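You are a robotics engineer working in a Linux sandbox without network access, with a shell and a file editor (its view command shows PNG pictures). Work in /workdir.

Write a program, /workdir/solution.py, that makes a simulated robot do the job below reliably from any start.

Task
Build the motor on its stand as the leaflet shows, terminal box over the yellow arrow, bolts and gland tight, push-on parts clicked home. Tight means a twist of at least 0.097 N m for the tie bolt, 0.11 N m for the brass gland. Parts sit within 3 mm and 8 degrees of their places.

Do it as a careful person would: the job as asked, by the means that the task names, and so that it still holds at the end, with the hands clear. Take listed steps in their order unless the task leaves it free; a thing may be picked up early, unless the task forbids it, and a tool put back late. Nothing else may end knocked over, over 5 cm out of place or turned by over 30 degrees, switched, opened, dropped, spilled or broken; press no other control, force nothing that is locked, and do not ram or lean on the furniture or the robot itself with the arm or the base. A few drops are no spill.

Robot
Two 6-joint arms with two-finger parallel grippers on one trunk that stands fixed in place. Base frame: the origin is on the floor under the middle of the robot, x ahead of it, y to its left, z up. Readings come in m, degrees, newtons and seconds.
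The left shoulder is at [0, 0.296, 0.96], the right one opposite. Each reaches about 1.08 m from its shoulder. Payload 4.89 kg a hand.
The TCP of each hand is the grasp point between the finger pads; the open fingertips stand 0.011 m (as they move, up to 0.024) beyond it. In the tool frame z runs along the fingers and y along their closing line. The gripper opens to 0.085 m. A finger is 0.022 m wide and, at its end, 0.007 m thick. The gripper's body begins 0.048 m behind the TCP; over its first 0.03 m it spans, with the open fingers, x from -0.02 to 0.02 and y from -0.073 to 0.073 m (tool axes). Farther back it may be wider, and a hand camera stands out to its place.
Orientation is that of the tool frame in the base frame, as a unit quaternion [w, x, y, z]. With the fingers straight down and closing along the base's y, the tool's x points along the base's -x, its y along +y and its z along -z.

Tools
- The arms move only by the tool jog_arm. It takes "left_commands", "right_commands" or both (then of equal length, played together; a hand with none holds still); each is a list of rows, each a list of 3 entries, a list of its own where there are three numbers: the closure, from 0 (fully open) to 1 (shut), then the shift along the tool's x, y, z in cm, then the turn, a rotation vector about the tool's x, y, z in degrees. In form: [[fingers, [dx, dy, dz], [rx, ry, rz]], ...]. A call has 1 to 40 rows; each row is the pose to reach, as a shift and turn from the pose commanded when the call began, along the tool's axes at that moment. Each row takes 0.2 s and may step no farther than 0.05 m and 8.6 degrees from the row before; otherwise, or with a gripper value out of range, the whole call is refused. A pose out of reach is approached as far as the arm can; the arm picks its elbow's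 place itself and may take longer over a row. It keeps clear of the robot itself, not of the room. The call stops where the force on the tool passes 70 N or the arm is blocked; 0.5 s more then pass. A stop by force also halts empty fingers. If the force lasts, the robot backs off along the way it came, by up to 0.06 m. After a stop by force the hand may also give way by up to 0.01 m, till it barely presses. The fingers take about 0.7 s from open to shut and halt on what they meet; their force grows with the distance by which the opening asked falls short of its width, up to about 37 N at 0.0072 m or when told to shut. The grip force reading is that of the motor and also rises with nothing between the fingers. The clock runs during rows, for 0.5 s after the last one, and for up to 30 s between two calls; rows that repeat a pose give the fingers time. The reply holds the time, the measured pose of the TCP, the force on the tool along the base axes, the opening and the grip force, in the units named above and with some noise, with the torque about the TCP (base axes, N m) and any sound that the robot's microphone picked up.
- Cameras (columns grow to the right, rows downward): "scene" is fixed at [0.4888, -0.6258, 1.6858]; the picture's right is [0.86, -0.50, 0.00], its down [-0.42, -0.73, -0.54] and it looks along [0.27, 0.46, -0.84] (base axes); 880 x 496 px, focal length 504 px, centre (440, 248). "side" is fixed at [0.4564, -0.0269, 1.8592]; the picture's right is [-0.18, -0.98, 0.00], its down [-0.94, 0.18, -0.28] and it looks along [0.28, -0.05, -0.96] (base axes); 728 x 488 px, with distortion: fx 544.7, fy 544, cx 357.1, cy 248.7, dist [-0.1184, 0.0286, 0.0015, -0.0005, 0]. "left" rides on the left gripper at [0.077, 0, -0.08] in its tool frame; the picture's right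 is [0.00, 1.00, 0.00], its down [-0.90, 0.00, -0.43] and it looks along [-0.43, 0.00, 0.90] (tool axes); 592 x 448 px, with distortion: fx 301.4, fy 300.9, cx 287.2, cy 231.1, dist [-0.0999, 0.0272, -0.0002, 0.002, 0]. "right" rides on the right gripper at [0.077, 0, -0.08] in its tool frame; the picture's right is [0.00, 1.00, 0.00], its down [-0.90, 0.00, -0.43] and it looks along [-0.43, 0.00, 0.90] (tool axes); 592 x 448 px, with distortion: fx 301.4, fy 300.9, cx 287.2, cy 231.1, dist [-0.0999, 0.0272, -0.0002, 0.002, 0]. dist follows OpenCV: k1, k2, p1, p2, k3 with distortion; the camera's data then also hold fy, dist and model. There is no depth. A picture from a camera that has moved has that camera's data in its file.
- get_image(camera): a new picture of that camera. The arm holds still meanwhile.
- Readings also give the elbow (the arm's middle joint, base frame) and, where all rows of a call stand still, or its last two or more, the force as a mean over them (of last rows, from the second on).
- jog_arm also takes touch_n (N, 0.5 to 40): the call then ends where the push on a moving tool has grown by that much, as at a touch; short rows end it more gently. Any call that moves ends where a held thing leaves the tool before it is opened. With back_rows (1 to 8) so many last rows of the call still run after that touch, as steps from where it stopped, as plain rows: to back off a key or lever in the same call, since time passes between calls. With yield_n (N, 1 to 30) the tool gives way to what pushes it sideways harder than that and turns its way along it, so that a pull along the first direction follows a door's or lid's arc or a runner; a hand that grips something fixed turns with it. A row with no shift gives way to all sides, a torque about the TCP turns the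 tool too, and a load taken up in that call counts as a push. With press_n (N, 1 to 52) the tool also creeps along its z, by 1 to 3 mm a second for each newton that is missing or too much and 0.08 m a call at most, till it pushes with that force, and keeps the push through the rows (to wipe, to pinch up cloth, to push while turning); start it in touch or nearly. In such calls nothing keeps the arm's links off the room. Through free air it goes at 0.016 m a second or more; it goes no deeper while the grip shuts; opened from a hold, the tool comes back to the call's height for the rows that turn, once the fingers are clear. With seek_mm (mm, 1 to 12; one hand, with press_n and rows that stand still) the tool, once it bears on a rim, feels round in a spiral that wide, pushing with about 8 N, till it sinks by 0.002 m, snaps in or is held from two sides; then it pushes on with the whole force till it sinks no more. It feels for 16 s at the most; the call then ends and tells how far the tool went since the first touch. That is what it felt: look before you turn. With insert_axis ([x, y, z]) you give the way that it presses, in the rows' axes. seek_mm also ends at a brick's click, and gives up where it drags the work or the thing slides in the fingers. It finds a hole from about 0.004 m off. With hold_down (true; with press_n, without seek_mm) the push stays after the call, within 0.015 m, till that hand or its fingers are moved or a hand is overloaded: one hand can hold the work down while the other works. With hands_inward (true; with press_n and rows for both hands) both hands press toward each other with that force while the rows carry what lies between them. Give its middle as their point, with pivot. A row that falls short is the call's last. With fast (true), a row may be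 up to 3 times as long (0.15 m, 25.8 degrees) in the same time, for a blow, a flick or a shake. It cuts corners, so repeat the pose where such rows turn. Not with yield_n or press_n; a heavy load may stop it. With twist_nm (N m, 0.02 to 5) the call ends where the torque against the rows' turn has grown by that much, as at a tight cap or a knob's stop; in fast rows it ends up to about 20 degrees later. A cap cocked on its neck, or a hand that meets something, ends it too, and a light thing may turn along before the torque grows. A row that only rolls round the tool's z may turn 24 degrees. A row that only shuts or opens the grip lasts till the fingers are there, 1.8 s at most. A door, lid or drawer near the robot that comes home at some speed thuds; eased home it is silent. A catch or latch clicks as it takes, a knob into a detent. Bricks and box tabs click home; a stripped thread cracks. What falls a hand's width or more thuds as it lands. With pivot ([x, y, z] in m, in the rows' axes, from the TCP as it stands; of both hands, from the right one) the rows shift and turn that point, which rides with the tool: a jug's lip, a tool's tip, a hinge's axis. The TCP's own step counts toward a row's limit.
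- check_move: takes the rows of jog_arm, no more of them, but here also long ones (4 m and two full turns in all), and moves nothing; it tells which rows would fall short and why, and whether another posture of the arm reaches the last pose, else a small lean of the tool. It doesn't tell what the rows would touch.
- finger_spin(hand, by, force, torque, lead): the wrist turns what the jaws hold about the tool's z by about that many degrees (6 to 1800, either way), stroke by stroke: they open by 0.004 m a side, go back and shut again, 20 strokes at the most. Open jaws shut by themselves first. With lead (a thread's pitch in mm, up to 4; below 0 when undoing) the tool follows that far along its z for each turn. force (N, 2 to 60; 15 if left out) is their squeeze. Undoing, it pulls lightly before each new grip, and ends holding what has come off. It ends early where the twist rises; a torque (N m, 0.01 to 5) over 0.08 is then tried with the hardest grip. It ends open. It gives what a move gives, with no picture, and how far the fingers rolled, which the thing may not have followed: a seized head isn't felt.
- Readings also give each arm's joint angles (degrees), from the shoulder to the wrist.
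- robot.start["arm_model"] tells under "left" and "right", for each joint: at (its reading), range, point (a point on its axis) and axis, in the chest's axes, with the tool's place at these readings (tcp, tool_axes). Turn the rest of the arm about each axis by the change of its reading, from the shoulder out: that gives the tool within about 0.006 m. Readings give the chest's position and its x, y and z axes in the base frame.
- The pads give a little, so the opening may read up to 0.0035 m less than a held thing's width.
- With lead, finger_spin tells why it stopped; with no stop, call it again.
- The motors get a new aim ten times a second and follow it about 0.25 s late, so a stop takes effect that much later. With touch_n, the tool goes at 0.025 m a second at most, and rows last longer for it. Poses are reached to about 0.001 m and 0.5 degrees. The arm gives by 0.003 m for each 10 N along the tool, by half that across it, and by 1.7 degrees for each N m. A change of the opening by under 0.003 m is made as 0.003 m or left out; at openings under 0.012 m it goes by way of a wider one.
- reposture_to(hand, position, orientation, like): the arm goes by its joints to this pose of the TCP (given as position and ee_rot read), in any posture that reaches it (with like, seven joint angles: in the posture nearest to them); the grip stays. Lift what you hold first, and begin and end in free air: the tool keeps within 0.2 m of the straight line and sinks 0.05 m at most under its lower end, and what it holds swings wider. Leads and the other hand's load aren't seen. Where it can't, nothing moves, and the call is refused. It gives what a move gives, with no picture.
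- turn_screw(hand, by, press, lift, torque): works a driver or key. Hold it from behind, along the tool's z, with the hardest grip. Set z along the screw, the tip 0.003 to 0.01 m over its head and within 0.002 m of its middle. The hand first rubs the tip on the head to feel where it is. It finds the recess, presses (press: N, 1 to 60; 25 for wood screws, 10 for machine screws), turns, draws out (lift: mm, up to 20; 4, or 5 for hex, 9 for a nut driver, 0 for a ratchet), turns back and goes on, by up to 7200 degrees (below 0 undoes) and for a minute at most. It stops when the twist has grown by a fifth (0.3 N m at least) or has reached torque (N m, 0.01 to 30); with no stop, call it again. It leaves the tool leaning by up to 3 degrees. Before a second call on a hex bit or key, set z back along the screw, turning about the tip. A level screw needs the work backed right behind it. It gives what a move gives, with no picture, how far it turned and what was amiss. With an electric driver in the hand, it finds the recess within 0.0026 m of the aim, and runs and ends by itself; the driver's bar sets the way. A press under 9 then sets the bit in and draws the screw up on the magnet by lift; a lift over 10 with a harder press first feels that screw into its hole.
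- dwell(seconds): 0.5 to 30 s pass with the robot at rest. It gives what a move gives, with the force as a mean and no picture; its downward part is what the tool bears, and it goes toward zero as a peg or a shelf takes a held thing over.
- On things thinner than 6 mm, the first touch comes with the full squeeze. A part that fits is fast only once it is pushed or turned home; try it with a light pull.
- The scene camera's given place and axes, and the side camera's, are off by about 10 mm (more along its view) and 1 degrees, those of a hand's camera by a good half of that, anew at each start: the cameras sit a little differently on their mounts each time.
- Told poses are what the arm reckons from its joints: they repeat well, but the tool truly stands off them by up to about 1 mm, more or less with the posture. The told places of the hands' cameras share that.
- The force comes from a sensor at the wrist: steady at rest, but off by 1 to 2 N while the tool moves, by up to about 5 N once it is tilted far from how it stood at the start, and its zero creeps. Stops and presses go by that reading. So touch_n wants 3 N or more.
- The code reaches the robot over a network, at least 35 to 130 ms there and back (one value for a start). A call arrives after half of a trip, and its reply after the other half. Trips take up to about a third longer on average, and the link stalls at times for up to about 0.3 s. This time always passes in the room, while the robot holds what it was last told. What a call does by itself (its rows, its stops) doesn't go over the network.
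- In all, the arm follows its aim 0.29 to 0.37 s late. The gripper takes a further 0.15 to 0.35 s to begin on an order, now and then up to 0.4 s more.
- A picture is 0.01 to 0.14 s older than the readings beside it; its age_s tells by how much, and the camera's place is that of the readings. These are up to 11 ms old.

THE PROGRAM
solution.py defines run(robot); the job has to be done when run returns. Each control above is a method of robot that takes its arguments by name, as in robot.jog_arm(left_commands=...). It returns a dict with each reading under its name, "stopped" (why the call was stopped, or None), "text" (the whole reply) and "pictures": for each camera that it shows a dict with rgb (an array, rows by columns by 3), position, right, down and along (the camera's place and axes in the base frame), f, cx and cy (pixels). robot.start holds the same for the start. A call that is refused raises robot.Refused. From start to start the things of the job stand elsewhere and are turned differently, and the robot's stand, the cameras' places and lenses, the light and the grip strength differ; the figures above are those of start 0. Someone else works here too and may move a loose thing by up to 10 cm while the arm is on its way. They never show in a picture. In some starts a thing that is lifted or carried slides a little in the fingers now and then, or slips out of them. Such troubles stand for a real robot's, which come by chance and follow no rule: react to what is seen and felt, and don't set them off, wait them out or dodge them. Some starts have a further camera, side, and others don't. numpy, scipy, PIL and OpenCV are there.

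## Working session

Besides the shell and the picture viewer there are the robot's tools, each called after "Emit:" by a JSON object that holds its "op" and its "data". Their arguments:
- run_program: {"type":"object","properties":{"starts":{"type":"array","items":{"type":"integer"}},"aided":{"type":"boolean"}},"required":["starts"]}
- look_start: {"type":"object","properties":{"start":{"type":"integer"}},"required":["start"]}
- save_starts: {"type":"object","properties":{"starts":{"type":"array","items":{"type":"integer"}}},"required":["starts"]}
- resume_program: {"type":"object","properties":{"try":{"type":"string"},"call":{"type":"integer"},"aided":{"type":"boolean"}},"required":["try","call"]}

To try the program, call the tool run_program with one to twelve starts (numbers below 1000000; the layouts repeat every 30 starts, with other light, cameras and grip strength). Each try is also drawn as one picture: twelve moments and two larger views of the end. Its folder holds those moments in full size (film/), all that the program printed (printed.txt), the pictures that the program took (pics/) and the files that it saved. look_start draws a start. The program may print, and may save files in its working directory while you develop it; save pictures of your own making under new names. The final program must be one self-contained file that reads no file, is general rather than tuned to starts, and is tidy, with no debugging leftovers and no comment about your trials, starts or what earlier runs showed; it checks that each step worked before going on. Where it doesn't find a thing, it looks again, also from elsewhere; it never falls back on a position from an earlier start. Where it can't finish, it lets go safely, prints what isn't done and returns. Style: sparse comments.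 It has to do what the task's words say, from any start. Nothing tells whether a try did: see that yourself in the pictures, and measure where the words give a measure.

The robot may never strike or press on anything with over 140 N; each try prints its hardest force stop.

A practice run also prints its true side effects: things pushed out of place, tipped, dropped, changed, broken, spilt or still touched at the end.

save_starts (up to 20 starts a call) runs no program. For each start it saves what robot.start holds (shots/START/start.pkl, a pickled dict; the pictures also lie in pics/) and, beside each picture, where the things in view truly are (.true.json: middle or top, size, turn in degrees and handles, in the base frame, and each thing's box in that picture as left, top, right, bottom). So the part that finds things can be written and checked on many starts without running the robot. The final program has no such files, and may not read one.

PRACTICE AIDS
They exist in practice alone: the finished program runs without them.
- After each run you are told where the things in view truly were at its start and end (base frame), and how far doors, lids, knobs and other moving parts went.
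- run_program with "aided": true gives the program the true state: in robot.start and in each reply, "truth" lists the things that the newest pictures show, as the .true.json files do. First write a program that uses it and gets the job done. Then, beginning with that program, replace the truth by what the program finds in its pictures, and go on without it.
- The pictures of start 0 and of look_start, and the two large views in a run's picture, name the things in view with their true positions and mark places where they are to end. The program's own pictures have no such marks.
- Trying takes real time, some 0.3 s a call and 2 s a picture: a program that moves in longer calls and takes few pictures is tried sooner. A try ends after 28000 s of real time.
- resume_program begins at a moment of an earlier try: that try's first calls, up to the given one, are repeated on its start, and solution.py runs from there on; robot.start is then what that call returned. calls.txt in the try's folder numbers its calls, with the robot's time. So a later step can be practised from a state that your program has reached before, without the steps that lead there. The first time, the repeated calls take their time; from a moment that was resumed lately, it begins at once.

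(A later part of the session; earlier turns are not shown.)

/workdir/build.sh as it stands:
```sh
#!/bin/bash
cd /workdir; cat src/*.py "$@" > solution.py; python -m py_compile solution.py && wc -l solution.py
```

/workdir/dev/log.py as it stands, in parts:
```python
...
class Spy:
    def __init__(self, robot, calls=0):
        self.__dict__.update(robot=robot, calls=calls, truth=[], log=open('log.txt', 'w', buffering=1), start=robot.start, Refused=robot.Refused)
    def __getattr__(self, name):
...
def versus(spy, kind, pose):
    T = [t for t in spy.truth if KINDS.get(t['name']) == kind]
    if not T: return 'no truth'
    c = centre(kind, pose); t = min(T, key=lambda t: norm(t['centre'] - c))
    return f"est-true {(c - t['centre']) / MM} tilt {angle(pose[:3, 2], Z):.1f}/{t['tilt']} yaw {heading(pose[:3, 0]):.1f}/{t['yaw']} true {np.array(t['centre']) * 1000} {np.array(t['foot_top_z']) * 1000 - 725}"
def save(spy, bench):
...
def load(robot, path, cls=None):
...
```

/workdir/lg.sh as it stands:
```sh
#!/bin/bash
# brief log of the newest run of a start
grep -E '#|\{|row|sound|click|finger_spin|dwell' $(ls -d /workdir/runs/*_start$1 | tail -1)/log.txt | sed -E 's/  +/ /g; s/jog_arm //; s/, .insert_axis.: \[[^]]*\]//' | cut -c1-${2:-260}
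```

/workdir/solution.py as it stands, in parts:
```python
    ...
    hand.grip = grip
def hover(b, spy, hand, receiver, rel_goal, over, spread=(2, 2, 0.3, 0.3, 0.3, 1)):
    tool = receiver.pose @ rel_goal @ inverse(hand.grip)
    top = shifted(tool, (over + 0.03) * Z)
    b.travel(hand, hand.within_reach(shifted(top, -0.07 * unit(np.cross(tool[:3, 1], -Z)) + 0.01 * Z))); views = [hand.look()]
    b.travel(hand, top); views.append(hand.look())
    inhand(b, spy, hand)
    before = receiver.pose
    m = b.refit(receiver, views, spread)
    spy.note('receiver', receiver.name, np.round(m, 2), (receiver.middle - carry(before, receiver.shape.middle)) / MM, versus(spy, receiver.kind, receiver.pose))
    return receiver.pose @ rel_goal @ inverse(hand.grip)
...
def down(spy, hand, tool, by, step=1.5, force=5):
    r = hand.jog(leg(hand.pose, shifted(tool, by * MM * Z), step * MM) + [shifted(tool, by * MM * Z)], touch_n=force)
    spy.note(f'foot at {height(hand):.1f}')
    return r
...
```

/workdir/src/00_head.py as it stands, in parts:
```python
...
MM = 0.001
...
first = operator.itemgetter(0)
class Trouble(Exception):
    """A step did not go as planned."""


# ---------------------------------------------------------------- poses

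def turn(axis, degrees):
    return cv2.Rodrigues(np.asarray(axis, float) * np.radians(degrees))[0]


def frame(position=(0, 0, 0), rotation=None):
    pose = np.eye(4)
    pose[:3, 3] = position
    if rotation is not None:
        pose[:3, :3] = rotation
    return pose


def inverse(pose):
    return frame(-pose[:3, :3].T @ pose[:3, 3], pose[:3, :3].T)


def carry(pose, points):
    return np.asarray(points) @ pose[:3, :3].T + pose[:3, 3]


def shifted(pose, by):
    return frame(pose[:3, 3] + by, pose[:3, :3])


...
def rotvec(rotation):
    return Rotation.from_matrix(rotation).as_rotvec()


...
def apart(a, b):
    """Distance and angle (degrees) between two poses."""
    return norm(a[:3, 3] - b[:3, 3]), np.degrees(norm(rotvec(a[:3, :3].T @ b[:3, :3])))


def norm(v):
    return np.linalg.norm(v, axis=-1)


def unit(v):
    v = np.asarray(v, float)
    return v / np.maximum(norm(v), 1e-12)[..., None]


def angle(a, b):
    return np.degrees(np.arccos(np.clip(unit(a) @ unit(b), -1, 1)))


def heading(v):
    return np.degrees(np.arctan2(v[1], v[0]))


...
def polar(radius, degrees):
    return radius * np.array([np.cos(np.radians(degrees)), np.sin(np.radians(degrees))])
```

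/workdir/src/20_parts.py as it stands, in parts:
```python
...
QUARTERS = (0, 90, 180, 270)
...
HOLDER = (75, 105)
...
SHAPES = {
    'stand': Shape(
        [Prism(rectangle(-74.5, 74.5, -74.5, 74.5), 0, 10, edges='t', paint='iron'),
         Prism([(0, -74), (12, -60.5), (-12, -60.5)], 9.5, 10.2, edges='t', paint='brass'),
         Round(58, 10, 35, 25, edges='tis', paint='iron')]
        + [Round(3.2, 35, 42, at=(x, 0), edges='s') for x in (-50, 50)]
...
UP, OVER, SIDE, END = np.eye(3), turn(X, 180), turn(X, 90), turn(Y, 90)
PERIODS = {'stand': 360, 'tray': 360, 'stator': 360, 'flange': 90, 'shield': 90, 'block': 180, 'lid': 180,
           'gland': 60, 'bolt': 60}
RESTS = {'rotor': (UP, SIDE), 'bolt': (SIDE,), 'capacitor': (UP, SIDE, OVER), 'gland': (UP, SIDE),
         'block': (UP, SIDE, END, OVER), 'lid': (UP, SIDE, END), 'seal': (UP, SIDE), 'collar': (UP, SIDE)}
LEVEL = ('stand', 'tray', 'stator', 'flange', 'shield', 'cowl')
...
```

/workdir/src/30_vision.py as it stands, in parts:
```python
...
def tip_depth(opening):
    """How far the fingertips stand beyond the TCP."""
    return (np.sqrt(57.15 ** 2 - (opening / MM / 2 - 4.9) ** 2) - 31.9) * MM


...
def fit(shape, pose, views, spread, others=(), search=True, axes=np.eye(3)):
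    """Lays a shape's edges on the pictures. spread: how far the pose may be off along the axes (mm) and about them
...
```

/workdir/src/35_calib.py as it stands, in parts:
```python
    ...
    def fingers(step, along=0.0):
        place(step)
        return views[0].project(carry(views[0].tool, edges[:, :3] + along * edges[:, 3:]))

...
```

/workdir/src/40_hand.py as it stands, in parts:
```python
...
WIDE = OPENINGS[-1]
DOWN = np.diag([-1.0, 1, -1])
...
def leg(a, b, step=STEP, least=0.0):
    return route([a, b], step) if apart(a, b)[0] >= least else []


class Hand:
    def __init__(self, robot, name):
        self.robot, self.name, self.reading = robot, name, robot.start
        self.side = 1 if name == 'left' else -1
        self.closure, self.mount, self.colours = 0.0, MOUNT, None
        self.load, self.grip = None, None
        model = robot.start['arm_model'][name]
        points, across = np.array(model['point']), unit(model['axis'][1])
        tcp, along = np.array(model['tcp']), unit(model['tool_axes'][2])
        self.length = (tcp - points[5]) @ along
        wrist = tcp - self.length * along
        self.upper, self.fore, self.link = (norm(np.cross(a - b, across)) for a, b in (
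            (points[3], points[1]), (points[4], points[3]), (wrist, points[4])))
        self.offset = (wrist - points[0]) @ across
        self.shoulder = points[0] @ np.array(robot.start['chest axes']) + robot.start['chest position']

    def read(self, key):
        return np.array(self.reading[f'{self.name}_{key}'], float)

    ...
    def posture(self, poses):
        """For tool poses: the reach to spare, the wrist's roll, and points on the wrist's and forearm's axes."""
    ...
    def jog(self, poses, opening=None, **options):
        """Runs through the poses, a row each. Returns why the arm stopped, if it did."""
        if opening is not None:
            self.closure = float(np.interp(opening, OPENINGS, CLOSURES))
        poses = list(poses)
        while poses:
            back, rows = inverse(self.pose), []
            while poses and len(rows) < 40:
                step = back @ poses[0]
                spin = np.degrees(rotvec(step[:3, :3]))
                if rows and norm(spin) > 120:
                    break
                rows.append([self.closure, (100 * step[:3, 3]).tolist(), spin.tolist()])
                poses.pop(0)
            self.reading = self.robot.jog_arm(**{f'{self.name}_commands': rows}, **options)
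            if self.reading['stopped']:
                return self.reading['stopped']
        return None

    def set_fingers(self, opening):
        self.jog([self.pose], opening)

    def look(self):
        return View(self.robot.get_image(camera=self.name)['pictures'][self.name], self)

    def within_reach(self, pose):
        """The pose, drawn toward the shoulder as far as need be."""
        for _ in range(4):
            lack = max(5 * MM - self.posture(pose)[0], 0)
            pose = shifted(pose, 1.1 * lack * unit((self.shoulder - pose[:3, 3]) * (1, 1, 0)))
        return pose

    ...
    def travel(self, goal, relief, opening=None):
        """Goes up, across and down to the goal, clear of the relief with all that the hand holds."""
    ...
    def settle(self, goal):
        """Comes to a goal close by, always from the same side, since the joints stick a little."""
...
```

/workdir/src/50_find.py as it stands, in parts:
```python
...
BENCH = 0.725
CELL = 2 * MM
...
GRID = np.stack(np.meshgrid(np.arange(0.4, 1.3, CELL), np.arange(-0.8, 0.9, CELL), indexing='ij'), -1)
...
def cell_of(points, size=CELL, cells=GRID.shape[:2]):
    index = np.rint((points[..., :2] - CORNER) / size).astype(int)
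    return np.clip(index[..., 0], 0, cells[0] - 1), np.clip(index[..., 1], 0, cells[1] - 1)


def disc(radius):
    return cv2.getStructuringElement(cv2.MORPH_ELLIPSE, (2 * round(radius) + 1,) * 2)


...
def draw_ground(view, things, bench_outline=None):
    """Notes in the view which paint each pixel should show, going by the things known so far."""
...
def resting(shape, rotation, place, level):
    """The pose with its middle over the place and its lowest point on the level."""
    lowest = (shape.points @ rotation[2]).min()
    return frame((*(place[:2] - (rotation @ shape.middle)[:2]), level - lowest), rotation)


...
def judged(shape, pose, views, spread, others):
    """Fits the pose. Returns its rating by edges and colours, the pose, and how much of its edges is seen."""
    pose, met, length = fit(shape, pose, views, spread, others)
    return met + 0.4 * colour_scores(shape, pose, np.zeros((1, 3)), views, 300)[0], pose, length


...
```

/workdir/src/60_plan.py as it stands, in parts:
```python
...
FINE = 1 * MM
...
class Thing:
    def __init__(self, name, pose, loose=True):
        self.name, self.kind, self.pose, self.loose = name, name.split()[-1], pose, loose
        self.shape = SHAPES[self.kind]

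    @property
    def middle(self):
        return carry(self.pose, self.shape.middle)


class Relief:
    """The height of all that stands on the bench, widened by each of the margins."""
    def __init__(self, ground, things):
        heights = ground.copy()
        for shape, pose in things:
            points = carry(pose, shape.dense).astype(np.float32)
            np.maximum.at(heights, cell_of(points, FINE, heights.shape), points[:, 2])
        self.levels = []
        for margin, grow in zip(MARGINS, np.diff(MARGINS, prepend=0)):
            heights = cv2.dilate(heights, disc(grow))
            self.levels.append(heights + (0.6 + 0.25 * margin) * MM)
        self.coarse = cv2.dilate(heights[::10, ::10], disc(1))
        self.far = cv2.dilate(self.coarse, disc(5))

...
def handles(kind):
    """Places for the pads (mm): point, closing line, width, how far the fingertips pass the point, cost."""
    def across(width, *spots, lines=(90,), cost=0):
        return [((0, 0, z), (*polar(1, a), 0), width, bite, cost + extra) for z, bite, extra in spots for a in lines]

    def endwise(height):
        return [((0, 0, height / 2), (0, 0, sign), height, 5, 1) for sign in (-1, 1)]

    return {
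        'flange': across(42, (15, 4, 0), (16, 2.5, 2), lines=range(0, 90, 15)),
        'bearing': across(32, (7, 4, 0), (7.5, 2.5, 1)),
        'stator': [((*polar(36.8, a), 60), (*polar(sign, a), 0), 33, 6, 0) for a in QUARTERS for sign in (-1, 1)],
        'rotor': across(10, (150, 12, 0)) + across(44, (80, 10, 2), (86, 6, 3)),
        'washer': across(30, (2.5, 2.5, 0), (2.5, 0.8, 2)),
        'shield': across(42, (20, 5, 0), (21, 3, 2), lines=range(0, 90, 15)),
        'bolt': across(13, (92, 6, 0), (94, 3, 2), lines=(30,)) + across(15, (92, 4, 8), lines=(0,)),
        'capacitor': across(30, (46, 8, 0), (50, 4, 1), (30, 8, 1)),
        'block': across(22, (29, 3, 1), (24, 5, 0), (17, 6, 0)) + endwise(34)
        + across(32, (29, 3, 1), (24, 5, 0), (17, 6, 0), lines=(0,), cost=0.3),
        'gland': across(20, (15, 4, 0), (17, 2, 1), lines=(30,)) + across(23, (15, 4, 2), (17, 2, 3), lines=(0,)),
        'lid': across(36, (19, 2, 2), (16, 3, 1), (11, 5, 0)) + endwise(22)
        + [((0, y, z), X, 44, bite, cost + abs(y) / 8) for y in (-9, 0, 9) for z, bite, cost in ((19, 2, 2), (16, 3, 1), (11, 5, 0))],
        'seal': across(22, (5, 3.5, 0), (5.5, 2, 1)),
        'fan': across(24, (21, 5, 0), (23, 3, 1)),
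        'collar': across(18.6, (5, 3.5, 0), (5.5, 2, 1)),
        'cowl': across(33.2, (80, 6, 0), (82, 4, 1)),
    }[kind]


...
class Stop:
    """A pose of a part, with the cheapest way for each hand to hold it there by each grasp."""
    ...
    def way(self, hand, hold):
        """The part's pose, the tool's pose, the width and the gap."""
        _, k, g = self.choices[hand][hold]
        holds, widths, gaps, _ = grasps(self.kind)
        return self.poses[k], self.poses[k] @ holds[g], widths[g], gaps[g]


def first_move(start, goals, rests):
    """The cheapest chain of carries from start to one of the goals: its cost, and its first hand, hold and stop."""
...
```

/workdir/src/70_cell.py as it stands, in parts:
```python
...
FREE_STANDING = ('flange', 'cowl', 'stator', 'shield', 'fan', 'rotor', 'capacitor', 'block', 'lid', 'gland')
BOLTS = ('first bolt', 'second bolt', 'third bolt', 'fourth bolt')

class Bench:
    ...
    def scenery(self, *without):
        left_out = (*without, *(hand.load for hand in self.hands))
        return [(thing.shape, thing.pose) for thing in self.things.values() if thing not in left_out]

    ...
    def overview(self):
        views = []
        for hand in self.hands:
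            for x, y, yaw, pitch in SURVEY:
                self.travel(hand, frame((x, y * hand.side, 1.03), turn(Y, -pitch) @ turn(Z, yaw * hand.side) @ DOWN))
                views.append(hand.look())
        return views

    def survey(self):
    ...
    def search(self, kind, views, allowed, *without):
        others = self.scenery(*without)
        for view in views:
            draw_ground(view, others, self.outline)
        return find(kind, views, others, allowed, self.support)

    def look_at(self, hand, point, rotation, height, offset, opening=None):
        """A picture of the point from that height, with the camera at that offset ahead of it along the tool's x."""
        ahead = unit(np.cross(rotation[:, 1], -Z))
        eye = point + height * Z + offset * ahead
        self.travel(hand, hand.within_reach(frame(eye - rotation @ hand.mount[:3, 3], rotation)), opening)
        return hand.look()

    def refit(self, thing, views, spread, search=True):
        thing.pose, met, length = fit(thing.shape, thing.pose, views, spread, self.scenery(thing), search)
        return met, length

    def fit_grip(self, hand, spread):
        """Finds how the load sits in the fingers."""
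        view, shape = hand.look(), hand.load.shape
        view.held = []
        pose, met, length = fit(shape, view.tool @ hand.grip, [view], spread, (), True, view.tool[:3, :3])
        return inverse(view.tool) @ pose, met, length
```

```bash
cd /workdir && python - <<'E'
s=open('src/00_head.py').read()
s=s.replace('''    """A step did not go as planned."""
''','''    """A step did not go as planned."""


class Dropped(Trouble):
    """The part has left the fingers."""
''')
open('src/00_head.py','w').write(s)
s=open('src/40_hand.py').read()
s=s.replace('''            self.reading = self.robot.jog_arm(**{f'{self.name}_commands': rows}, **options)
''','''            self.reading = self.robot.jog_arm(**{f'{self.name}_commands': rows}, **options)
            if self.load and ('left the tool' in (self.reading['stopped'] or '') or self.opening < self.width / 2):
                raise Dropped(f'the {self.load.name} slipped out of the fingers')
''')
s=s.replace("self.load, self.grip = None, None","self.load, self.grip, self.width = None, None, 0.0")
s=s.replace('''    def set_fingers(self, opening):
        self.jog([self.pose], opening)
''','''    def set_fingers(self, opening):
        self.jog([self.pose], opening)
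        self.jog([self.pose] * 2)

    def rise(self, by):
        goal = self.within_reach(shifted(self.pose, by * Z))
        self.jog(leg(self.pose, goal, 12 * MM) + [goal])

    def feel(self, goal, force, step=1.2 * MM):
        """Creeps to the goal. Returns whether it touched something first."""
        return bool(self.jog(leg(self.pose, goal, step) + [goal], touch_n=force))
''')
open('src/40_hand.py','w').write(s)
s=open('src/60_plan.py').read()
s=s.replace("self.shape = SHAPES[self.kind]\n","self.shape, self.seen_by = SHAPES[self.kind], None\n")
s=s.replace("        self.levels = []\n","        self.bare, self.levels = heights, []\n")
open('src/60_plan.py','w').write(s)
s=open('src/70_cell.py').read()
s=s[:s.index("    def refit(self")]+'''    def refit(self, thing, views, spread, search=True):
        thing.pose, met, length = fit(thing.shape, thing.pose, views, spread, self.scenery(thing), search)
        return met, length

    def inspect(self, thing, hand, tool, opening=None):
        """Looks at a loose thing from near by. Returns whether it was where it was thought to be."""
        point = np.r_[thing.middle[:2], max(tool[2, 3], thing.middle[2] + 0.02)]
        views = [self.look_at(hand, point, tool[:3, :3], height, offset, opening) for height, offset in ((0.2, 0), (0.16, 0.08))]
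        others = self.scenery(thing)
        for view in views:
            draw_ground(view, others, self.outline)
        level = thing.kind in LEVEL and thing.pose[2, 2] > 0.999
        spread = (4, 4, 1.5, 0.3, 0.3, 4) if level else (4, 4, 2.5, 5, 5, 30 if thing.kind == 'bolt' else 5)
        rating, pose, _ = judged(thing.shape, thing.pose, views, spread, others)
        note('inspect', thing, pose, rating)
        if rating > SURE:
            thing.pose, thing.seen_by = pose, hand.name
        return rating > SURE

    def recover(self, thing):
        """Finds a thing that has fallen or was moved: round its last place, and then all over the bench."""
        place, views = thing.middle, []
        hand = min(self.hands, key=lambda hand: norm(hand.shoulder - place))
        for yaw, pitch in ((0, 0), (120, 10), (-120, 10)):
            views.append(self.look_at(hand, np.r_[place[:2], BENCH], turn(Y, -pitch) @ turn(Z, yaw) @ DOWN, 0.33, 0.03, WIDE))
        rating, pose = self.search(thing.kind, views, self.outline & (norm(GRID - place[:2]) < 0.2), thing)
        if rating < SURE:
            rating, pose = self.search(thing.kind, views + self.overview(), self.outline, thing)
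        note('recover', thing, pose, rating)
        if rating < SURE:
            raise Trouble(f'the {thing.name} is not to be found')
        thing.pose, thing.seen_by = pose, None

    def free_places(self, thing, relief):
        """Level spots with room all round and off the stand: a good one for both arms, and one for each."""
        flat = np.abs(relief.bare[::2, ::2] - self.support) < 2 * MM
        flat &= self.outline & (norm(GRID - self.things['stand'].pose[:2, 3]) < 0.135) ^ True & self.outline
        room = cv2.distanceTransform(flat.astype(np.uint8), cv2.DIST_L2, 5) * CELL
        even = cv2.dilate(self.support, disc(1)) == cv2.erode(self.support, disc(1))
        size = np.ptp(thing.shape.points, axis=0).max() / 2
        room[cv2.distanceTransform(even.astype(np.uint8), cv2.DIST_L2, 5) * CELL < size + 8 * MM] = -9
        merit = np.minimum(room, size + 0.045) - 0.04 * norm(GRID - thing.middle[:2])
        far = [np.maximum(norm(GRID - hand.shoulder[:2]) - 0.8, 0) for hand in self.hands]
        places = []
        for cost in (np.maximum(*far), *far):
            cell = np.unravel_index(np.argmax(merit - 0.3 * cost), merit.shape)
            if room[cell] > size + 5 * MM and all(norm(GRID[cell] - other[:2]) > 0.04 for other in places):
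                places.append(np.r_[GRID[cell], self.support[cell]])
        return places

    def rests(self, thing, relief, lying=True):
        """Stops where the thing may be put down between two carries."""
        poses = []
        for rest in RESTS.get(thing.kind, (UP,)) if lying else (UP,):
            upright = abs(rest[2, 2]) > 0.9
            if upright and thing.kind == 'rotor':
                poses.append(self.things['tray'].pose @ frame(np.r_[HOLDER, 10] * MM))
                continue
            for place in self.free_places(thing, relief):
                turns = range(0, max(PERIODS.get(thing.kind, 0), 1) if upright else 360, 30 if upright else 45)
                poses += [resting(thing.shape, turn(Z, a) @ rest, place, place[2]) for a in turns]
        return [Stop(thing.kind, pose, relief, self.hands, RELAY_COST) for pose in poses]

    def take(self, thing, hand, tool, width, gap):
        """Grips the thing and lifts it."""
        above = shifted(tool, 0.03 * Z)
        self.travel(hand, above, width + 2 * gap)
        hand.settle(above)
        thing.seen_by = None
        if hand.feel(tool, 7, 3 * MM) and apart(hand.pose, tool)[0] > 2.5 * MM:
            hand.rise(0.04)
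            raise Trouble(f'the fingers met something on their way to the {thing.name}')
        hand.set_fingers(0)
        if not width - 4.5 * MM < hand.opening < width + 3.5 * MM:
            hand.set_fingers(width + 2 * gap)
            hand.rise(0.04)
            raise Trouble(f'the fingers did not close on the {thing.name}')
        grip = inverse(hand.pose) @ thing.pose
        grip[1, 3] -= carry(grip, carry(inverse(thing.pose), tool[:3, 3]))[1]
        hand.load, hand.grip, hand.width = thing, grip, hand.opening
        hand.rise(0.05 if thing.kind == 'bolt' else 0.03)

    def check_grip(self, hand):
        """Finds how the load sits in the fingers now."""
        view, shape = hand.look(), hand.load.shape
        view.held = []
        pose = view.tool @ hand.grip
        axes = np.c_[unit(np.cross(view.tool[:3, 1], Z)), view.tool[:3, 1], Z]
        kept, slid = (fit(shape, pose, [view], spread, (), True, axes) for spread in ((1.5, 0.5, 0.5, 1, 2, 1), (3, 0.5, 10, 1.5, 6, 1.5)))
        pose, met, _ = slid if slid[1] > kept[1] + 0.08 else kept
        note('grip', hand.load, pose, kept[1], slid[1], (pose - view.tool @ hand.grip)[:3, 3] / MM)
        hand.grip = inverse(view.tool) @ pose
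        return met

    def let_go(self, hand, opening):
        thing, hand.load = hand.load, None
        thing.pose = hand.pose @ hand.grip
        hand.set_fingers(opening)

    def put_down(self, hand, pose, width, gap):
        thing = hand.load
        self.travel(hand, shifted(pose @ inverse(hand.grip), (0.06 if thing.kind == 'rotor' else 0.02) * Z))
        self.check_grip(hand)
        tool = pose @ inverse(hand.grip)
        hand.jog(leg(hand.pose, shifted(tool, 5 * MM * Z), 5 * MM), touch_n=6)
        hand.feel(shifted(tool, -8 * MM * Z), 3, 0.8 * MM)
        self.let_go(hand, width + 2 * gap)
        hand.rise(0.03)

    def fetch(self, thing, goals, suits=None):
        """Gets the thing into a hand that can take it to one of the goals, putting it down on the way if need be."""
        for _ in range(12):
            relief = self.relief(thing)
            start = Stop(thing.kind, thing.pose, relief, self.hands)
            ends = goals(relief)
            cost, index, hold, stop = first_move(start, ends, [])
            if cost > 1.5 * RELAY_COST:
                cost, index, hold, stop = first_move(start, ends, self.rests(thing, relief))
            if cost == np.inf:
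                raise Trouble(f'there is no way to move the {thing.name}')
            hand = self.hands[index]
            thing.pose, tool, width, gap = start.way(index, hold)
            note('plan', thing.name, hand.name, round(cost, 1), 'lean', round(angle(tool[:3, 2], -Z)), round(width / MM), gap / MM, 'direct' if stop in ends else stop.pose[:3, 3] / MM)
            if thing.seen_by != hand.name:
                if not self.inspect(thing, hand, tool, width + 2 * gap):
                    self.recover(thing)
                continue
            self.take(thing, hand, tool, width, gap)
            pose, _, width, gap = stop.way(index, hold)
            if stop in ends:
                return hand, pose, width, gap
            self.put_down(hand, pose, width, gap)
        raise Trouble(f'the {thing.name} could not be got into the hand')
'''
s=s.replace("flat &= self.outline & (norm(GRID - self.things['stand'].pose[:2, 3]) < 0.135) ^ True & self.outline","flat &= self.outline & (norm(GRID - self.things['stand'].pose[:2, 3]) > 0.135)")
s=s.replace("BOLTS = (","SURE, RELAY_COST = 0.62, 8\nBOLTS = (")
s=s.replace("def fetch(self, thing, goals, suits=None):","def fetch(self, thing, goals):")
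open('src/70_cell.py','w').write(s)
s=open('dev/log.py').read()
s=s.replace("        self.__dict__.update(robot=robot,","        global SPY; SPY = self\n        self.__dict__.update(robot=robot,")
s+='''SPY = None
def note(*a):
    if SPY is None: return
    a = list(a)
    if len(a) > 2 and isinstance(a[1], Thing) and a[2] is not None:
        a = [a[0], a[1].name, *a[3:], versus(SPY, a[1].kind, a[2])]
    SPY.note(*[round(float(v), 2) if isinstance(v, (float, np.floating)) else v.name if isinstance(v, Thing) else v for v in a])
'''
open('dev/log.py','w').write(s)
E
cat > dev/x1.py <<'E'

def at(x, y, z): return frame(np.array([x, y, z]) * MM)
def height(hand): return ((hand.pose @ hand.grip)[2, 3] - BENCH) / MM
def tip(hand): return (hand.pose[2, 3] + hand.pose[2, 2] * tip_depth(hand.opening) - BENCH) / MM
def press(hand, n, rows=6, **k):
    r = hand.jog([hand.pose] * rows, press_n=n, insert_axis=(hand.pose[:3, :3].T @ -Z).tolist(), **k)
    note(f'foot at {height(hand):.1f}' if hand.load else '', f'tip at {tip(hand):.1f}')
def hover(b, hand, receiver, rel_goal, over, spread=(2, 2, 0.3, 0.3, 0.3, 1)):
    tool = receiver.pose @ rel_goal @ inverse(hand.grip)
    top = shifted(tool, (over + 0.025) * Z)
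    b.travel(hand, hand.within_reach(shifted(top, -0.07 * unit(np.cross(tool[:3, 1], -Z)) + 0.01 * Z))); views = [hand.look()]
    b.travel(hand, top); views.append(hand.look())
    b.check_grip(hand)
    before = receiver.middle
    m = b.refit(receiver, views, spread)
    note('receiver', receiver, receiver.pose, *m, (receiver.middle - before) / MM)
    return receiver.pose @ rel_goal @ inverse(hand.grip)
def check(b, hand, thing, spread=(2, 2, 4, 2, 2, 2)):
    R, p = hand.pose[:3, :3], hand.pose[:3, 3] - 0.03 * Z
    views = [b.look_at(hand, p, R, hh, off) for hh, off in ((0.15, 0.11), (0.17, 0))]
    m = b.refit(thing, views, spread)
    note('placed', thing, thing.pose, *m, (inverse(b.things['stand'].pose) @ thing.pose)[:3, 3] / MM)
def snap(t, z):
    t.pose = frame((*t.pose[:2, 3], BENCH + z * MM), turn(Z, heading(t.pose[:3, 0])))
def aside(b, name):
    t = b.things[name]
    b.put_down(*b.fetch(t, lambda relief: b.rests(t, relief, False)))
def clear(b):
    S = b.things['stand']; final = [(SHAPES['stator'], S.pose @ at(0, 0, 43)), (SHAPES['flange'], S.pose @ at(0, 0, 35))]
    rel = Relief(b.ground * 0, final)
    for t in list(b.things.values()):
        if t.loose and (rel.levels[-1][cell_of(carry(t.pose, t.shape.points), FINE, rel.bare.shape)] > 0.5).any():
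            note('in the way', t.name); aside(b, t.name)
def insert(b, name, receiver, xy, release, mouth, low, forces=(10, 25), spread=(2, 2, 0.3, 0.3, 0.3, 1), suits=None, z=None):
    T = b.things; S = T['stand']; t = T[name]; R = T[receiver]
    goal = S.pose @ at(*xy, release)
    hand, pose, width, gap = b.fetch(t, lambda relief: [Stop(t.kind, goal, relief, b.hands, suits=suits)])
    rel = inverse(R.pose) @ pose
    if receiver == 'rotor': rel = inverse(R.pose) @ frame((*carry(R.pose, (0, 0, 0.175))[:2], pose[2, 3]), pose[:3, :3])
    tool = hover(b, hand, R, rel, (mouth - release) * MM, spread)
    if receiver == 'rotor': tool = frame((*carry(R.pose, (0, 0, 0.175))[:2], pose[2, 3]), pose[:3, :3]) @ inverse(hand.grip)
    hand.settle(shifted(tool, (mouth - release + 5) * MM * Z)); save(SPY, b)
    r = hand.feel(shifted(hand.pose, (low - mouth - 5) * MM * Z), 5, 1.5 * MM); note(f'foot at {height(hand):.1f} tip {tip(hand):.1f}')
    for n in forces: press(hand, n)
    b.let_go(hand, width + 2 * gap); hand.rise(0.03); check(b, hand, t); t.loose = False
    if z: snap(t, z)
    save(SPY, b)
    return hand
E
cat > dev/r.py <<'E'
def run(robot):
    spy = Spy(robot); b = Bench(spy); b.survey(); save(spy, b); T = b.things
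    clear(b)
    insert(b, 'flange', 'stand', (0, 0), 35, 42, 32, z=35)
    insert(b, 'bearing', 'flange', (0, 0), 52, 55, 45, z=47.6)
    insert(b, 'stator', 'flange', (0, 0), 43, 52, 40, z=43)
    insert(b, 'rotor', 'stator', (0, 0), 11, 76, 0)
E
./build.sh dev/log.py dev/x1.py dev/r.py
```

```text
1476 solution.py
```

Emit:
{"op": "run_program", "data": {"starts": [17], "aided": true}}

```text
start 17: the program ran to its end; ended at 325 s after 160 calls; force stops 0; side effects: none; picture: runs/013_start17/film.png
truly, at the start (base frame, m): motor flange middle [0.73, 0.379, 0.735], turned 180.0 degrees; stator frame middle [0.921, 0.374, 0.765], turned -158.0 degrees; rear shield middle [0.722, 0.547, 0.738], turned 30.0 degrees; small rotor middle [0.657, 0.133, 0.813], turned -43.0 degrees; sealed bearing middle [0.658, 0.019, 0.752], turned -90.0 degrees; sealed bearing middle [0.658, -0.041, 0.752], turned -90.0 degrees; preload washer middle [0.658, -0.101, 0.749], turned -90.0 degrees; shaft seal middle [0.658, -0.156, 0.751], turned -90.0 degrees; motor capacitor middle [0.717, -0.312, 0.753], turned 3.0 degrees; terminal block middle [0.777, -0.18, 0.752], turned -67.0 degrees; tie bolt middle [0.843, -0.06, 0.784], turned -90.0 degrees; tie bolt middle [0.843, -0.108, 0.784], turned -90.0 degrees; tie bolt middle [0.843, -0.156, 0.784], turned -90.0 degrees; tie bolt middle [0.843, -0.204, 0.784], turned -90.0 degrees; brass gland middle [0.805, -0.112, 0.745], turned -62.0 degrees; terminal box lid middle [0.922, 0.006, 0.736], turned 168.0 degrees
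truly, at the end (base frame, m): motor flange middle [0.82, 0.149, 0.77], turned 180.0 degrees; stator frame middle [0.799, 0.168, 0.814], turned -92.0 degrees; rear shield middle [0.722, 0.547, 0.738], turned 30.0 degrees; small rotor middle [0.819, 0.148, 0.848], turned -47.0 degrees; sealed bearing middle [0.82, 0.149, 0.778], turned -76.0 degrees; sealed bearing middle [0.658, -0.041, 0.752], turned -90.0 degrees; preload washer middle [0.658, -0.101, 0.749], turned -90.0 degrees; shaft seal middle [0.658, -0.156, 0.751], turned -90.0 degrees; motor capacitor middle [0.717, -0.312, 0.753], turned 3.0 degrees; terminal block middle [0.777, -0.18, 0.752], turned -67.0 degrees; tie bolt middle [0.843, -0.06, 0.784], turned -90.0 degrees; tie bolt middle [0.843, -0.108, 0.784], turned -90.0 degrees; tie bolt middle [0.843, -0.156, 0.784], turned -90.0 degrees; tie bolt middle [0.843, -0.204, 0.784], turned -90.0 degrees; brass gland middle [0.805, -0.112, 0.745], turned -62.0 degrees; terminal box lid middle [0.922, 0.006, 0.736], turned 168.0 degrees
```

```bash
cd /workdir && ./lg.sh 17
```

```text
 # saved 27
 # plan flange left 0.0 lean 0 42 8.0 direct
 # inspect flange 1.28 est-true [-0.1 -1.2 -1.3] tilt 0.2/0 yaw 89.7/180.0 true [730. 379. 735.] [ 0. 20.]
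 # plan flange left 0.0 lean 0 42 8.0 direct
39 106s l 13 {'touch_n': 7} p [729.9 377.8 758.1] F [-0.4 0.7 0.4] o 57.2 g 0 
 # grip flange 0.72 0.7 [ 0.2 -0.1 0.6] est-true [ 0.2 -1. -0.9] tilt 0.0/0 yaw 89.6/-180.0 true [821. 149. 804.] [68. 89.]
 # receiver stand 0.84 896.29 [-0.4 0.9 -0.5] no truth
 # saved 51
52 129s l 14 {'touch_n': 5} p [820. 149.1 798.5] F [-0.5 0.4 -1.8] o 42.1 g 36 row 9 (left hand): touch 
 # foot at 39.7 tip 50.6
53 131s l 6 {'press_n': 10} p [820.3 149.3 793. ] F [-2.6 0.8 7. ] o 42.1 g 37 
 # foot at 34.2 tip at 45.1
54 133s l 6 {'press_n': 25} p [821. 149.7 790.5] F [-2.3 2.4 16.5] o 42.1 g 37 
 # foot at 31.7 tip at 42.6
 # placed flange 0.85 2134.1 [ 0.2 0.4 34.8] est-true [ 0.5 -0.9 -0.7] tilt 0.5/0 yaw 90.2/-180.0 true [820. 150. 770.] [35. 55.]
 # saved 61
 # plan bearing left 6.0 lean 0 32 8.0 direct
 # inspect bearing 1.22 est-true [-0. -0.6 -1. ] tilt 1.4/0 yaw -30.1/-90.0 true [658. 19. 752.] [22. 32.]
 # plan bearing left 6.0 lean 1 32 8.0 direct
71 162s l 14 {'touch_n': 7} p [657.6 19. 774.3] F [-0.9 0.2 0.3] o 48.4 g 0 
 # grip bearing 0.93 0.94 [ 0.1 -0.1 -0.1] est-true [ 0.6 -1. -0.6] tilt 1.4/1 yaw -14.2/-74.0 true [820. 149. 810.] [80. 91.]
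 # receiver flange 0.83 2147.5 [-0.3 -0.1 -0.5] est-true [ 0.2 -0.9 -0.5] tilt 0.1/0 yaw 90.5/-180.0 true [820. 150. 770.] [35. 55.]
 # saved 83
84 184s l 14 {'touch_n': 5} p [820.6 149.1 805.6] F [0.2 0.4 0.3] o 32.0 g 37 row 9 (left hand): touch 
 # foot at 51.8 tip 56.4
85 186s l 6 {'press_n': 10} p [820.8 149. 803.5] F [0.7 1.7 9.2] o 32.0 g 37 
 # foot at 49.7 tip at 54.3
86 188s l 6 {'press_n': 25} p [820.8 149. 803.4] F [-4.7 3.7 24.3] o 32.0 g 37 
 # foot at 49.6 tip at 54.2
 # placed bearing 0.99 474.02 [ 0.2 -0.2 48.3] est-true [-0.1 -1. -0.2] tilt 0.6/0 yaw -14.4/-75.0 true [820. 150. 778.] [48. 58.]
 # saved 93
 # plan stator left 0.2 lean 0 33 8.0 direct
 # inspect stator 1.06 est-true [1.9 1.5 0.6] tilt 0.1/0 yaw -157.7/-158.0 true [921. 374. 765.] [ 0. 80.]
 # plan stator left 0.2 lean 0 33 8.0 direct
103 220s l 14 {'touch_n': 7} p [878.3 332.6 803.3] F [-0.3 -0.1 0.2] o 47.6 g 0 
 # grip stator 0.2 0.35 [ 8.4 2.4 -10.7] est-true [-5.9 3. 4.5] tilt 6.1/16 yaw -88.7/-93.0 true [807. 167. 825.] [ 34. 166.]
 # receiver flange 0.65 457.56 [-0.2 0.1 -0. ] est-true [ 0.1 0.2 -0.6] tilt 0.1/0 yaw 90.1/180.0 true [820. 149. 770.] [35. 55.]
 # saved 115
116 244s l 15 {'touch_n': 5} p [818.6 112.7 870.7] F [ -2.2 1. -10. ] o 33.5 g 36 row 5 (left hand): touch 
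 # foot at 55.6 tip 121.8
117 245s l 6 {'press_n': 10} p [819.4 112.5 868.2] F [-0.2 0.2 -3.4] o 33.5 g 36 
 # foot at 53.3 tip at 119.3
118 247s l 6 {'press_n': 25} p [819.2 111.6 861.5] F [-0.1 -1.1 3.9] o 33.3 g 35 
 # foot at 46.9 tip at 112.6
 # placed stator 0.75 2360.51 [ 1.4 3.7 51.4] est-true [-0.8 1.8 0.6] tilt 2.8/3 yaw -91.0/-92.0 true [800. 167. 814.] [ 43. 135.]
 # saved 125
 # plan rotor left 0.1 lean 0 10 8.0 direct
 # inspect rotor 0.91 est-true [ 0.5 -1.3 -1.4] tilt 0.6/0 yaw -15.0/-43.0 true [657. 133. 813.] [ 0. 175.]
 # plan rotor left 0.1 lean 1 10 8.0 direct
135 278s l 13 {'touch_n': 7} p [656.2 131.4 887.3] F [-0.4 0.1 0.5] o 26.0 g 0 
 # grip rotor 0.65 0.69 [ 0.6 -0.1 0.2] est-true [ 0.2 -0.4 -0.1] tilt 1.1/1 yaw -14.5/-45.0 true [820. 149. 913.] [100. 276.]
 # receiver stator 0.62 1890.79 [-1.5 -1.1 -0. ] est-true [-0.3 0.6 -6. ] tilt 0.3/3 yaw -92.0/-92.0 true [800. 167. 814.] [ 43. 135.]
 # saved 149
150 310s l 40 {'touch_n': 5} p [818.1 146.4 923.7] F [-0.1 0.4 -3.9] o 11.7 g 38 row 34 (left hand): touch 
 # foot at 35.7 tip 173.5
151 312s l 6 {'press_n': 10} p [818.2 146.6 923.5] F [-1.7 1.2 4.2] o 11.7 g 37 
 # foot at 35.5 tip at 173.3
152 314s l 6 {'press_n': 25} p [818.2 146.7 922.9] F [-2. 1.8 19.2] o 11.7 g 36 
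 # foot at 34.9 tip at 172.7
 # placed rotor 0.71 530.8 [ 1.1 2. 37. ] est-true [ 0.3 -0.5 0.9] tilt 1.9/1 yaw -15.4/-47.0 true [819. 148. 848.] [ 35. 211.]
 # saved 160
```

```bash
cd /workdir && ls runs/013_start17/pics | tail -22 | tr '\n' ' '; cat > tmp/pics.py <<'E'
import sys,glob,cv2,numpy as np
run=sorted(glob.glob(f'/workdir/runs/*{sys.argv[1]}*'))[-1]
fs=sorted(glob.glob(run+'/pics/*.png'))
ims=[]
for a in sys.argv[2:]:
    f=fs[int(a)] if a.startswith('-') else [x for x in fs if x.split('/')[-1].startswith(a.zfill(3))][0]
    im=cv2.imread(f)[::-1,::-1]; im=(255*(im/255.)**0.8).astype(np.uint8); ims.append(im); print(f.split('/')[-1],end=' ')
c=2 if len(ims)<=4 else 3
while len(ims)%c: ims.append(ims[0]*0)
cv2.imwrite('/workdir/tmp/a.png',np.vstack([np.hstack(ims[i:i+c]) for i in range(0,len(ims),c)]))
E
python tmp/pics.py 013_ -11 -10 -8 -5
```

```text
134_left.json 134_left.png 135_left.json 135_left.png 149_left.json 149_left.png 151_left.json 151_left.png 153_left.json 153_left.png 156_left.json 156_left.png 169_left.json 169_left.png 172_left.json 172_left.png 173_left.json 173_left.png 188_left.json 188_left.png 190_left.json 190_left.png 134_left.png 135_left.png 151_left.png 169_left.png 
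```

View /workdir/tmp/a.png

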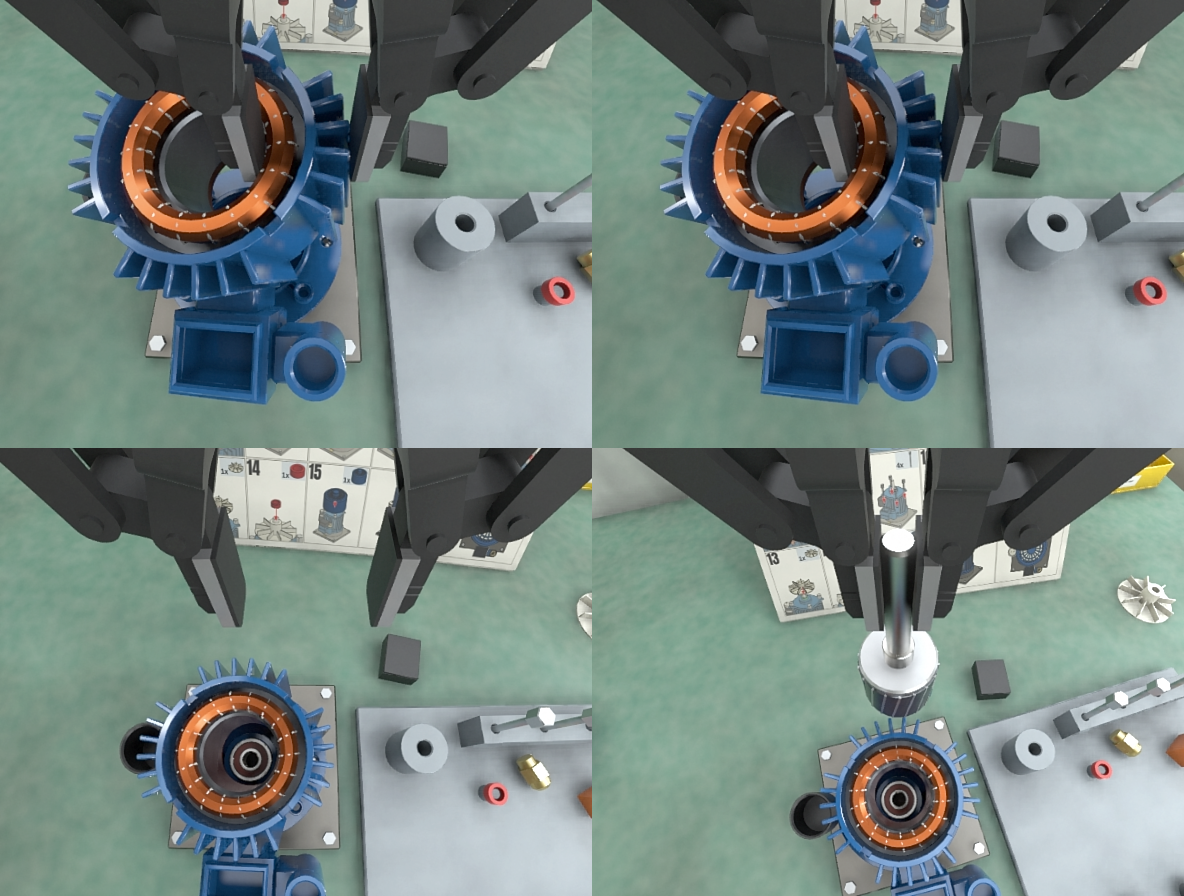

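```bash
cd /workdir && cat > dev/r.py <<'E'
def run(robot):
    spy, b = load(robot, '/workdir/runs/013_start17/state93.pkl'); T = b.things; t = T['stator']; hand = b.hands[0]
    for a, r, w, z in ((270, 36.8, 33, 51), (225, 31.6, 23, 46), (315, 31.6, 23, 52), (90, 36.8, 33, 46), (45, 31.6, 23, 46)):
        best = None
        for sign in (1, -1):
            line = np.r_[polar(sign, a), 0]
            G = frame(np.r_[polar(r, a), z] * MM + tip_depth(w * MM) * Z, np.c_[np.cross(line, -Z), line, -Z])
            roll = abs(hand.posture(t.pose @ G)[1])
            if best is None or roll < best[0]: best = roll, G
        G = best[1]; b.inspect(t, hand, t.pose @ G, (w + 12) * MM); snap(t, 0); tool = t.pose @ G
        b.travel(hand, shifted(tool, 0.04 * Z)); hand.settle(shifted(tool, 0.04 * Z)); hand.jog([hand.pose] * 5)
        F0, M0 = hand.read('mean force'), hand.read('wrist_torque')
        if hand.feel(tool, 7, 3 * MM): print(a, 'touched', tip(hand))
        hand.set_fingers(0); g = inverse(hand.pose) @ t.pose; o = hand.opening
        hand.rise(0.035); hand.jog([hand.pose] * 10)
        F, M = hand.read('mean force') - F0, hand.read('wrist_torque') - M0
        v = hand.look(); p = v.tool @ g
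        for k in range(2): p, m, l = fit(t.shape, p, [v], (5, 5, 5, 8, 8, 2))
        com = hand.pose[:3, 3] + np.array([-M[1], M[0], 0]) / F[2]
        print(a, z, 'open', round(o / MM, 1), round(hand.opening / MM, 1), 'F', F, 'M', M.round(2).tolist(), 'com', carry(inverse(p), com) / MM, 'turned (tool axes)', np.degrees(rotvec((inverse(v.tool) @ p @ inverse(g))[:3, :3])), round(m, 2), versus(spy, 'stator', p))
        hand.feel(tool, 25, 2 * MM); hand.set_fingers((w + 12) * MM); hand.rise(0.04)
E
./build.sh dev/log.py dev/x1.py dev/r.py
```

```text
1490 solution.py
```

Emit:
{"op": "resume_program", "data": {"try": "013_start17", "call": 93, "aided": true}}

```text
start 17: the program ran to its end; ended at 403 s after 102 calls; force stops 0; side effects: none; picture: runs/014_start17/film.png
truly, at the start (base frame, m): motor flange middle [0.73, 0.379, 0.735], turned 180.0 degrees; stator frame middle [0.921, 0.374, 0.765], turned -158.0 degrees; rear shield middle [0.722, 0.547, 0.738], turned 30.0 degrees; small rotor middle [0.657, 0.133, 0.813], turned -43.0 degrees; sealed bearing middle [0.658, 0.019, 0.752], turned -90.0 degrees; sealed bearing middle [0.658, -0.041, 0.752], turned -90.0 degrees; preload washer middle [0.658, -0.101, 0.749], turned -90.0 degrees; shaft seal middle [0.658, -0.156, 0.751], turned -90.0 degrees; motor capacitor middle [0.717, -0.312, 0.753], turned 3.0 degrees; terminal block middle [0.777, -0.18, 0.752], turned -67.0 degrees; tie bolt middle [0.843, -0.06, 0.784], turned -90.0 degrees; tie bolt middle [0.843, -0.108, 0.784], turned -90.0 degrees; tie bolt middle [0.843, -0.156, 0.784], turned -90.0 degrees; tie bolt middle [0.843, -0.204, 0.784], turned -90.0 degrees; brass gland middle [0.805, -0.112, 0.745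], turned -62.0 degrees; terminal box lid middle [0.922, 0.006, 0.736], turned 168.0 degrees
truly, at the end (base frame, m): motor flange middle [0.82, 0.15, 0.77], turned 180.0 degrees; stator frame middle [0.922, 0.376, 0.765], turned -157.0 degrees; rear shield middle [0.722, 0.547, 0.738], turned 30.0 degrees; small rotor middle [0.657, 0.133, 0.813], turned -43.0 degrees; sealed bearing middle [0.82, 0.15, 0.778], turned -75.0 degrees; sealed bearing middle [0.658, -0.041, 0.752], turned -90.0 degrees; preload washer middle [0.658, -0.101, 0.749], turned -90.0 degrees; shaft seal middle [0.658, -0.156, 0.751], turned -90.0 degrees; motor capacitor middle [0.717, -0.312, 0.753], turned 3.0 degrees; terminal block middle [0.777, -0.18, 0.752], turned -67.0 degrees; tie bolt middle [0.843, -0.06, 0.784], turned -90.0 degrees; tie bolt middle [0.843, -0.108, 0.784], turned -90.0 degrees; tie bolt middle [0.843, -0.156, 0.784], turned -90.0 degrees; tie bolt middle [0.843, -0.204, 0.784], turned -90.0 degrees; brass gland middle [0.805, -0.112, 0.745], turned -62.0 degrees; terminal box lid middle [0.922, 0.006, 0.736], turned 168.0 degrees
270 51 open 33.5 33.5 F [ -0.2   0.1 -12.6] M [0.26, 0.14, 0.01] com [ -3.1 -13.6  74.1] turned (tool axes) [-0.3  0.2 -0. ] 0.54 est-true [0.3 0.9 0.6] tilt 0.3/0 yaw -157.5/-158.0 true [921. 375. 800.] [ 34. 115.]
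225 46 open 23.7 23.7 F [  0.    0.1 -12.8] M [0.17, -0.32, -0.01] com [  5.9 -18.8  71.4] turned (tool axes) [0.1 0.2 0.6] 0.67 est-true [1.1 1.5 0.1] tilt 0.2/0 yaw -158.3/-158.0 true [922. 375. 799.] [ 33. 114.]
315 52 open 23.7 23.7 F [  0.2   0.  -12.7] M [0.0, 0.28, -0.01] com [  1.4 -14.8  76.4] turned (tool axes) [-0.6  0.2 -1.2] 0.69 est-true [0.5 0.6 0. ] tilt 1.1/1 yaw -157.8/-159.0 true [921. 375. 799.] [ 33. 115.]
90 46 open 33.5 34.1 F [  0.4  -0.5 -12.6] M [-0.55, -0.24, 0.02] com [  0.7 -10.   71.7] turned (tool axes) [1.5 0.  0.1] 0.64 est-true [1.1 0.7 0.9] tilt 1.4/1 yaw -157.9/-158.0 true [923. 374. 798.] [ 32. 115.]
45 46 open 23.7 23.9 F [ -0.1  -0.1 -12.6] M [-0.54, 0.02, 0.0] com [  4.2 -15.8  71. ] turned (tool axes) [ 1.5 -0.4  0.5] 0.51 est-true [0.  1.  0.6] tilt 1.7/2 yaw -158.3/-158.0 true [923. 374. 798.] [ 31. 115.]
```

```bash
cd /workdir && python - <<'E'
s=open('src/60_plan.py').read()
s=s.replace("""[((*polar(36.8, a), 60), (*polar(sign, a), 0), 33, 6, 0) for a in QUARTERS for sign in (-1, 1)],""","""[((*polar(radius, a), 57), (*polar(sign, a), 0), width, bite, cost) for sign in (-1, 1)
                   for a, radius, width, bite, cost in ((270, 36.8, 33.5, 6, 0), (225, 31.6, 23.7, 11, 2), (315, 31.6, 23.7, 5, 4))],""")
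open('src/60_plan.py','w').write(s)
E
cat > dev/r.py <<'E'
def run(robot):
    spy, b = load(robot, '/workdir/runs/013_start17/state93.pkl'); T = b.things
    insert(b, 'stator', 'flange', (0, 0), 43, 52, 40, z=43)
    insert(b, 'rotor', 'stator', (0, 0), 11, 76, 0)
    z = (T['rotor'].pose[2, 3] - BENCH) / MM
    insert(b, 'second bearing', 'rotor', (0, 0), z + 110, z + 175, z + 100, spread=(3, 3, 0.3, 1, 1, 0))
E
./build.sh dev/log.py dev/x1.py dev/r.py
```

```text
1476 solution.py
```

Emit:
{"op": "resume_program", "data": {"try": "013_start17", "call": 93, "aided": true}}

```text
start 17: the program crashed; ended at 226 s after 14 calls; force stops 0; side effects: none; picture: runs/015_start17/film.png
truly, at the start (base frame, m): motor flange middle [0.73, 0.379, 0.735], turned 180.0 degrees; stator frame middle [0.921, 0.374, 0.765], turned -158.0 degrees; rear shield middle [0.722, 0.547, 0.738], turned 30.0 degrees; small rotor middle [0.657, 0.133, 0.813], turned -43.0 degrees; sealed bearing middle [0.658, 0.019, 0.752], turned -90.0 degrees; sealed bearing middle [0.658, -0.041, 0.752], turned -90.0 degrees; preload washer middle [0.658, -0.101, 0.749], turned -90.0 degrees; shaft seal middle [0.658, -0.156, 0.751], turned -90.0 degrees; motor capacitor middle [0.717, -0.312, 0.753], turned 3.0 degrees; terminal block middle [0.777, -0.18, 0.752], turned -67.0 degrees; tie bolt middle [0.843, -0.06, 0.784], turned -90.0 degrees; tie bolt middle [0.843, -0.108, 0.784], turned -90.0 degrees; tie bolt middle [0.843, -0.156, 0.784], turned -90.0 degrees; tie bolt middle [0.843, -0.204, 0.784], turned -90.0 degrees; brass gland middle [0.805, -0.112, 0.745], turned -62.0 degrees; terminal box lid middle [0.922, 0.006, 0.736], turned 168.0 degrees
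truly, at the end (base frame, m): motor flange middle [0.82, 0.15, 0.77], turned 180.0 degrees; stator frame middle [0.891, 0.342, 0.765], turned -135.0 degrees; rear shield middle [0.722, 0.547, 0.738], turned 30.0 degrees; small rotor middle [0.657, 0.133, 0.813], turned -43.0 degrees; sealed bearing middle [0.82, 0.15, 0.778], turned -75.0 degrees; sealed bearing middle [0.658, -0.041, 0.752], turned -90.0 degrees; preload washer middle [0.658, -0.101, 0.749], turned -90.0 degrees; shaft seal middle [0.658, -0.156, 0.751], turned -90.0 degrees; motor capacitor middle [0.717, -0.312, 0.753], turned 3.0 degrees; terminal block middle [0.777, -0.18, 0.752], turned -67.0 degrees; tie bolt middle [0.843, -0.06, 0.784], turned -90.0 degrees; tie bolt middle [0.843, -0.108, 0.784], turned -90.0 degrees; tie bolt middle [0.843, -0.156, 0.784], turned -90.0 degrees; tie bolt middle [0.843, -0.204, 0.784], turned -90.0 degrees; brass gland middle [0.805, -0.112, 0.745], turned -62.0 degrees; terminal box lid middle [0.922, 0.006, 0.736], turned 168.0 degrees
Traceback (most recent call last):
  File "solution.py", line 1473, in run
    insert(b, 'stator', 'flange', (0, 0), 43, 52, 40, z=43)
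    ~~~~~~^^^^^^^^^^^^^^^^^^^^^^^^^^^^^^^^^^^^^^^^^^^^^^^^^
  File "solution.py", line 1462, in insert
    tool = hover(b, hand, R, rel, (mouth - release) * MM, spread)
  File "solution.py", line 1433, in hover
    b.travel(hand, hand.within_reach(shifted(top, -0.07 * unit(np.cross(tool[:3, 1], -Z)) + 0.01 * Z))); views = [hand.look()]
    ~~~~~~~~^^^^^^^^^^^^^^^^^^^^^^^^^^^^^^^^^^^^^^^^^^^^^^^^^^^^^^^^^^^^^^^^^^^^^^^^^^^^^^^^^^^^^^^^^^^
  File "solution.py", line 1176, in travel
    hand.travel(goal, relief, opening)
    ~~~~~~~~~~~^^^^^^^^^^^^^^^^^^^^^^^
  File "solution.py", line 769, in travel
    if self.jog(leg(start, way[0], least=2 * MM)) or self.jog(route(way) + leg(way[-1], goal, least=2 * MM) + [goal], opening):
                                                     ~~~~~~~~^^^^^^^^^^^^^^^^^^^^^^^^^^^^^^^^^^^^^^^^^^^^^^^^^^^^^^^^^^^^^^^^^
  File "solution.py", line 718, in jog
    raise Dropped(f'the {self.load.name} slipped out of the fingers')
<run_path>.Dropped: the stator slipped out of the fingers
```

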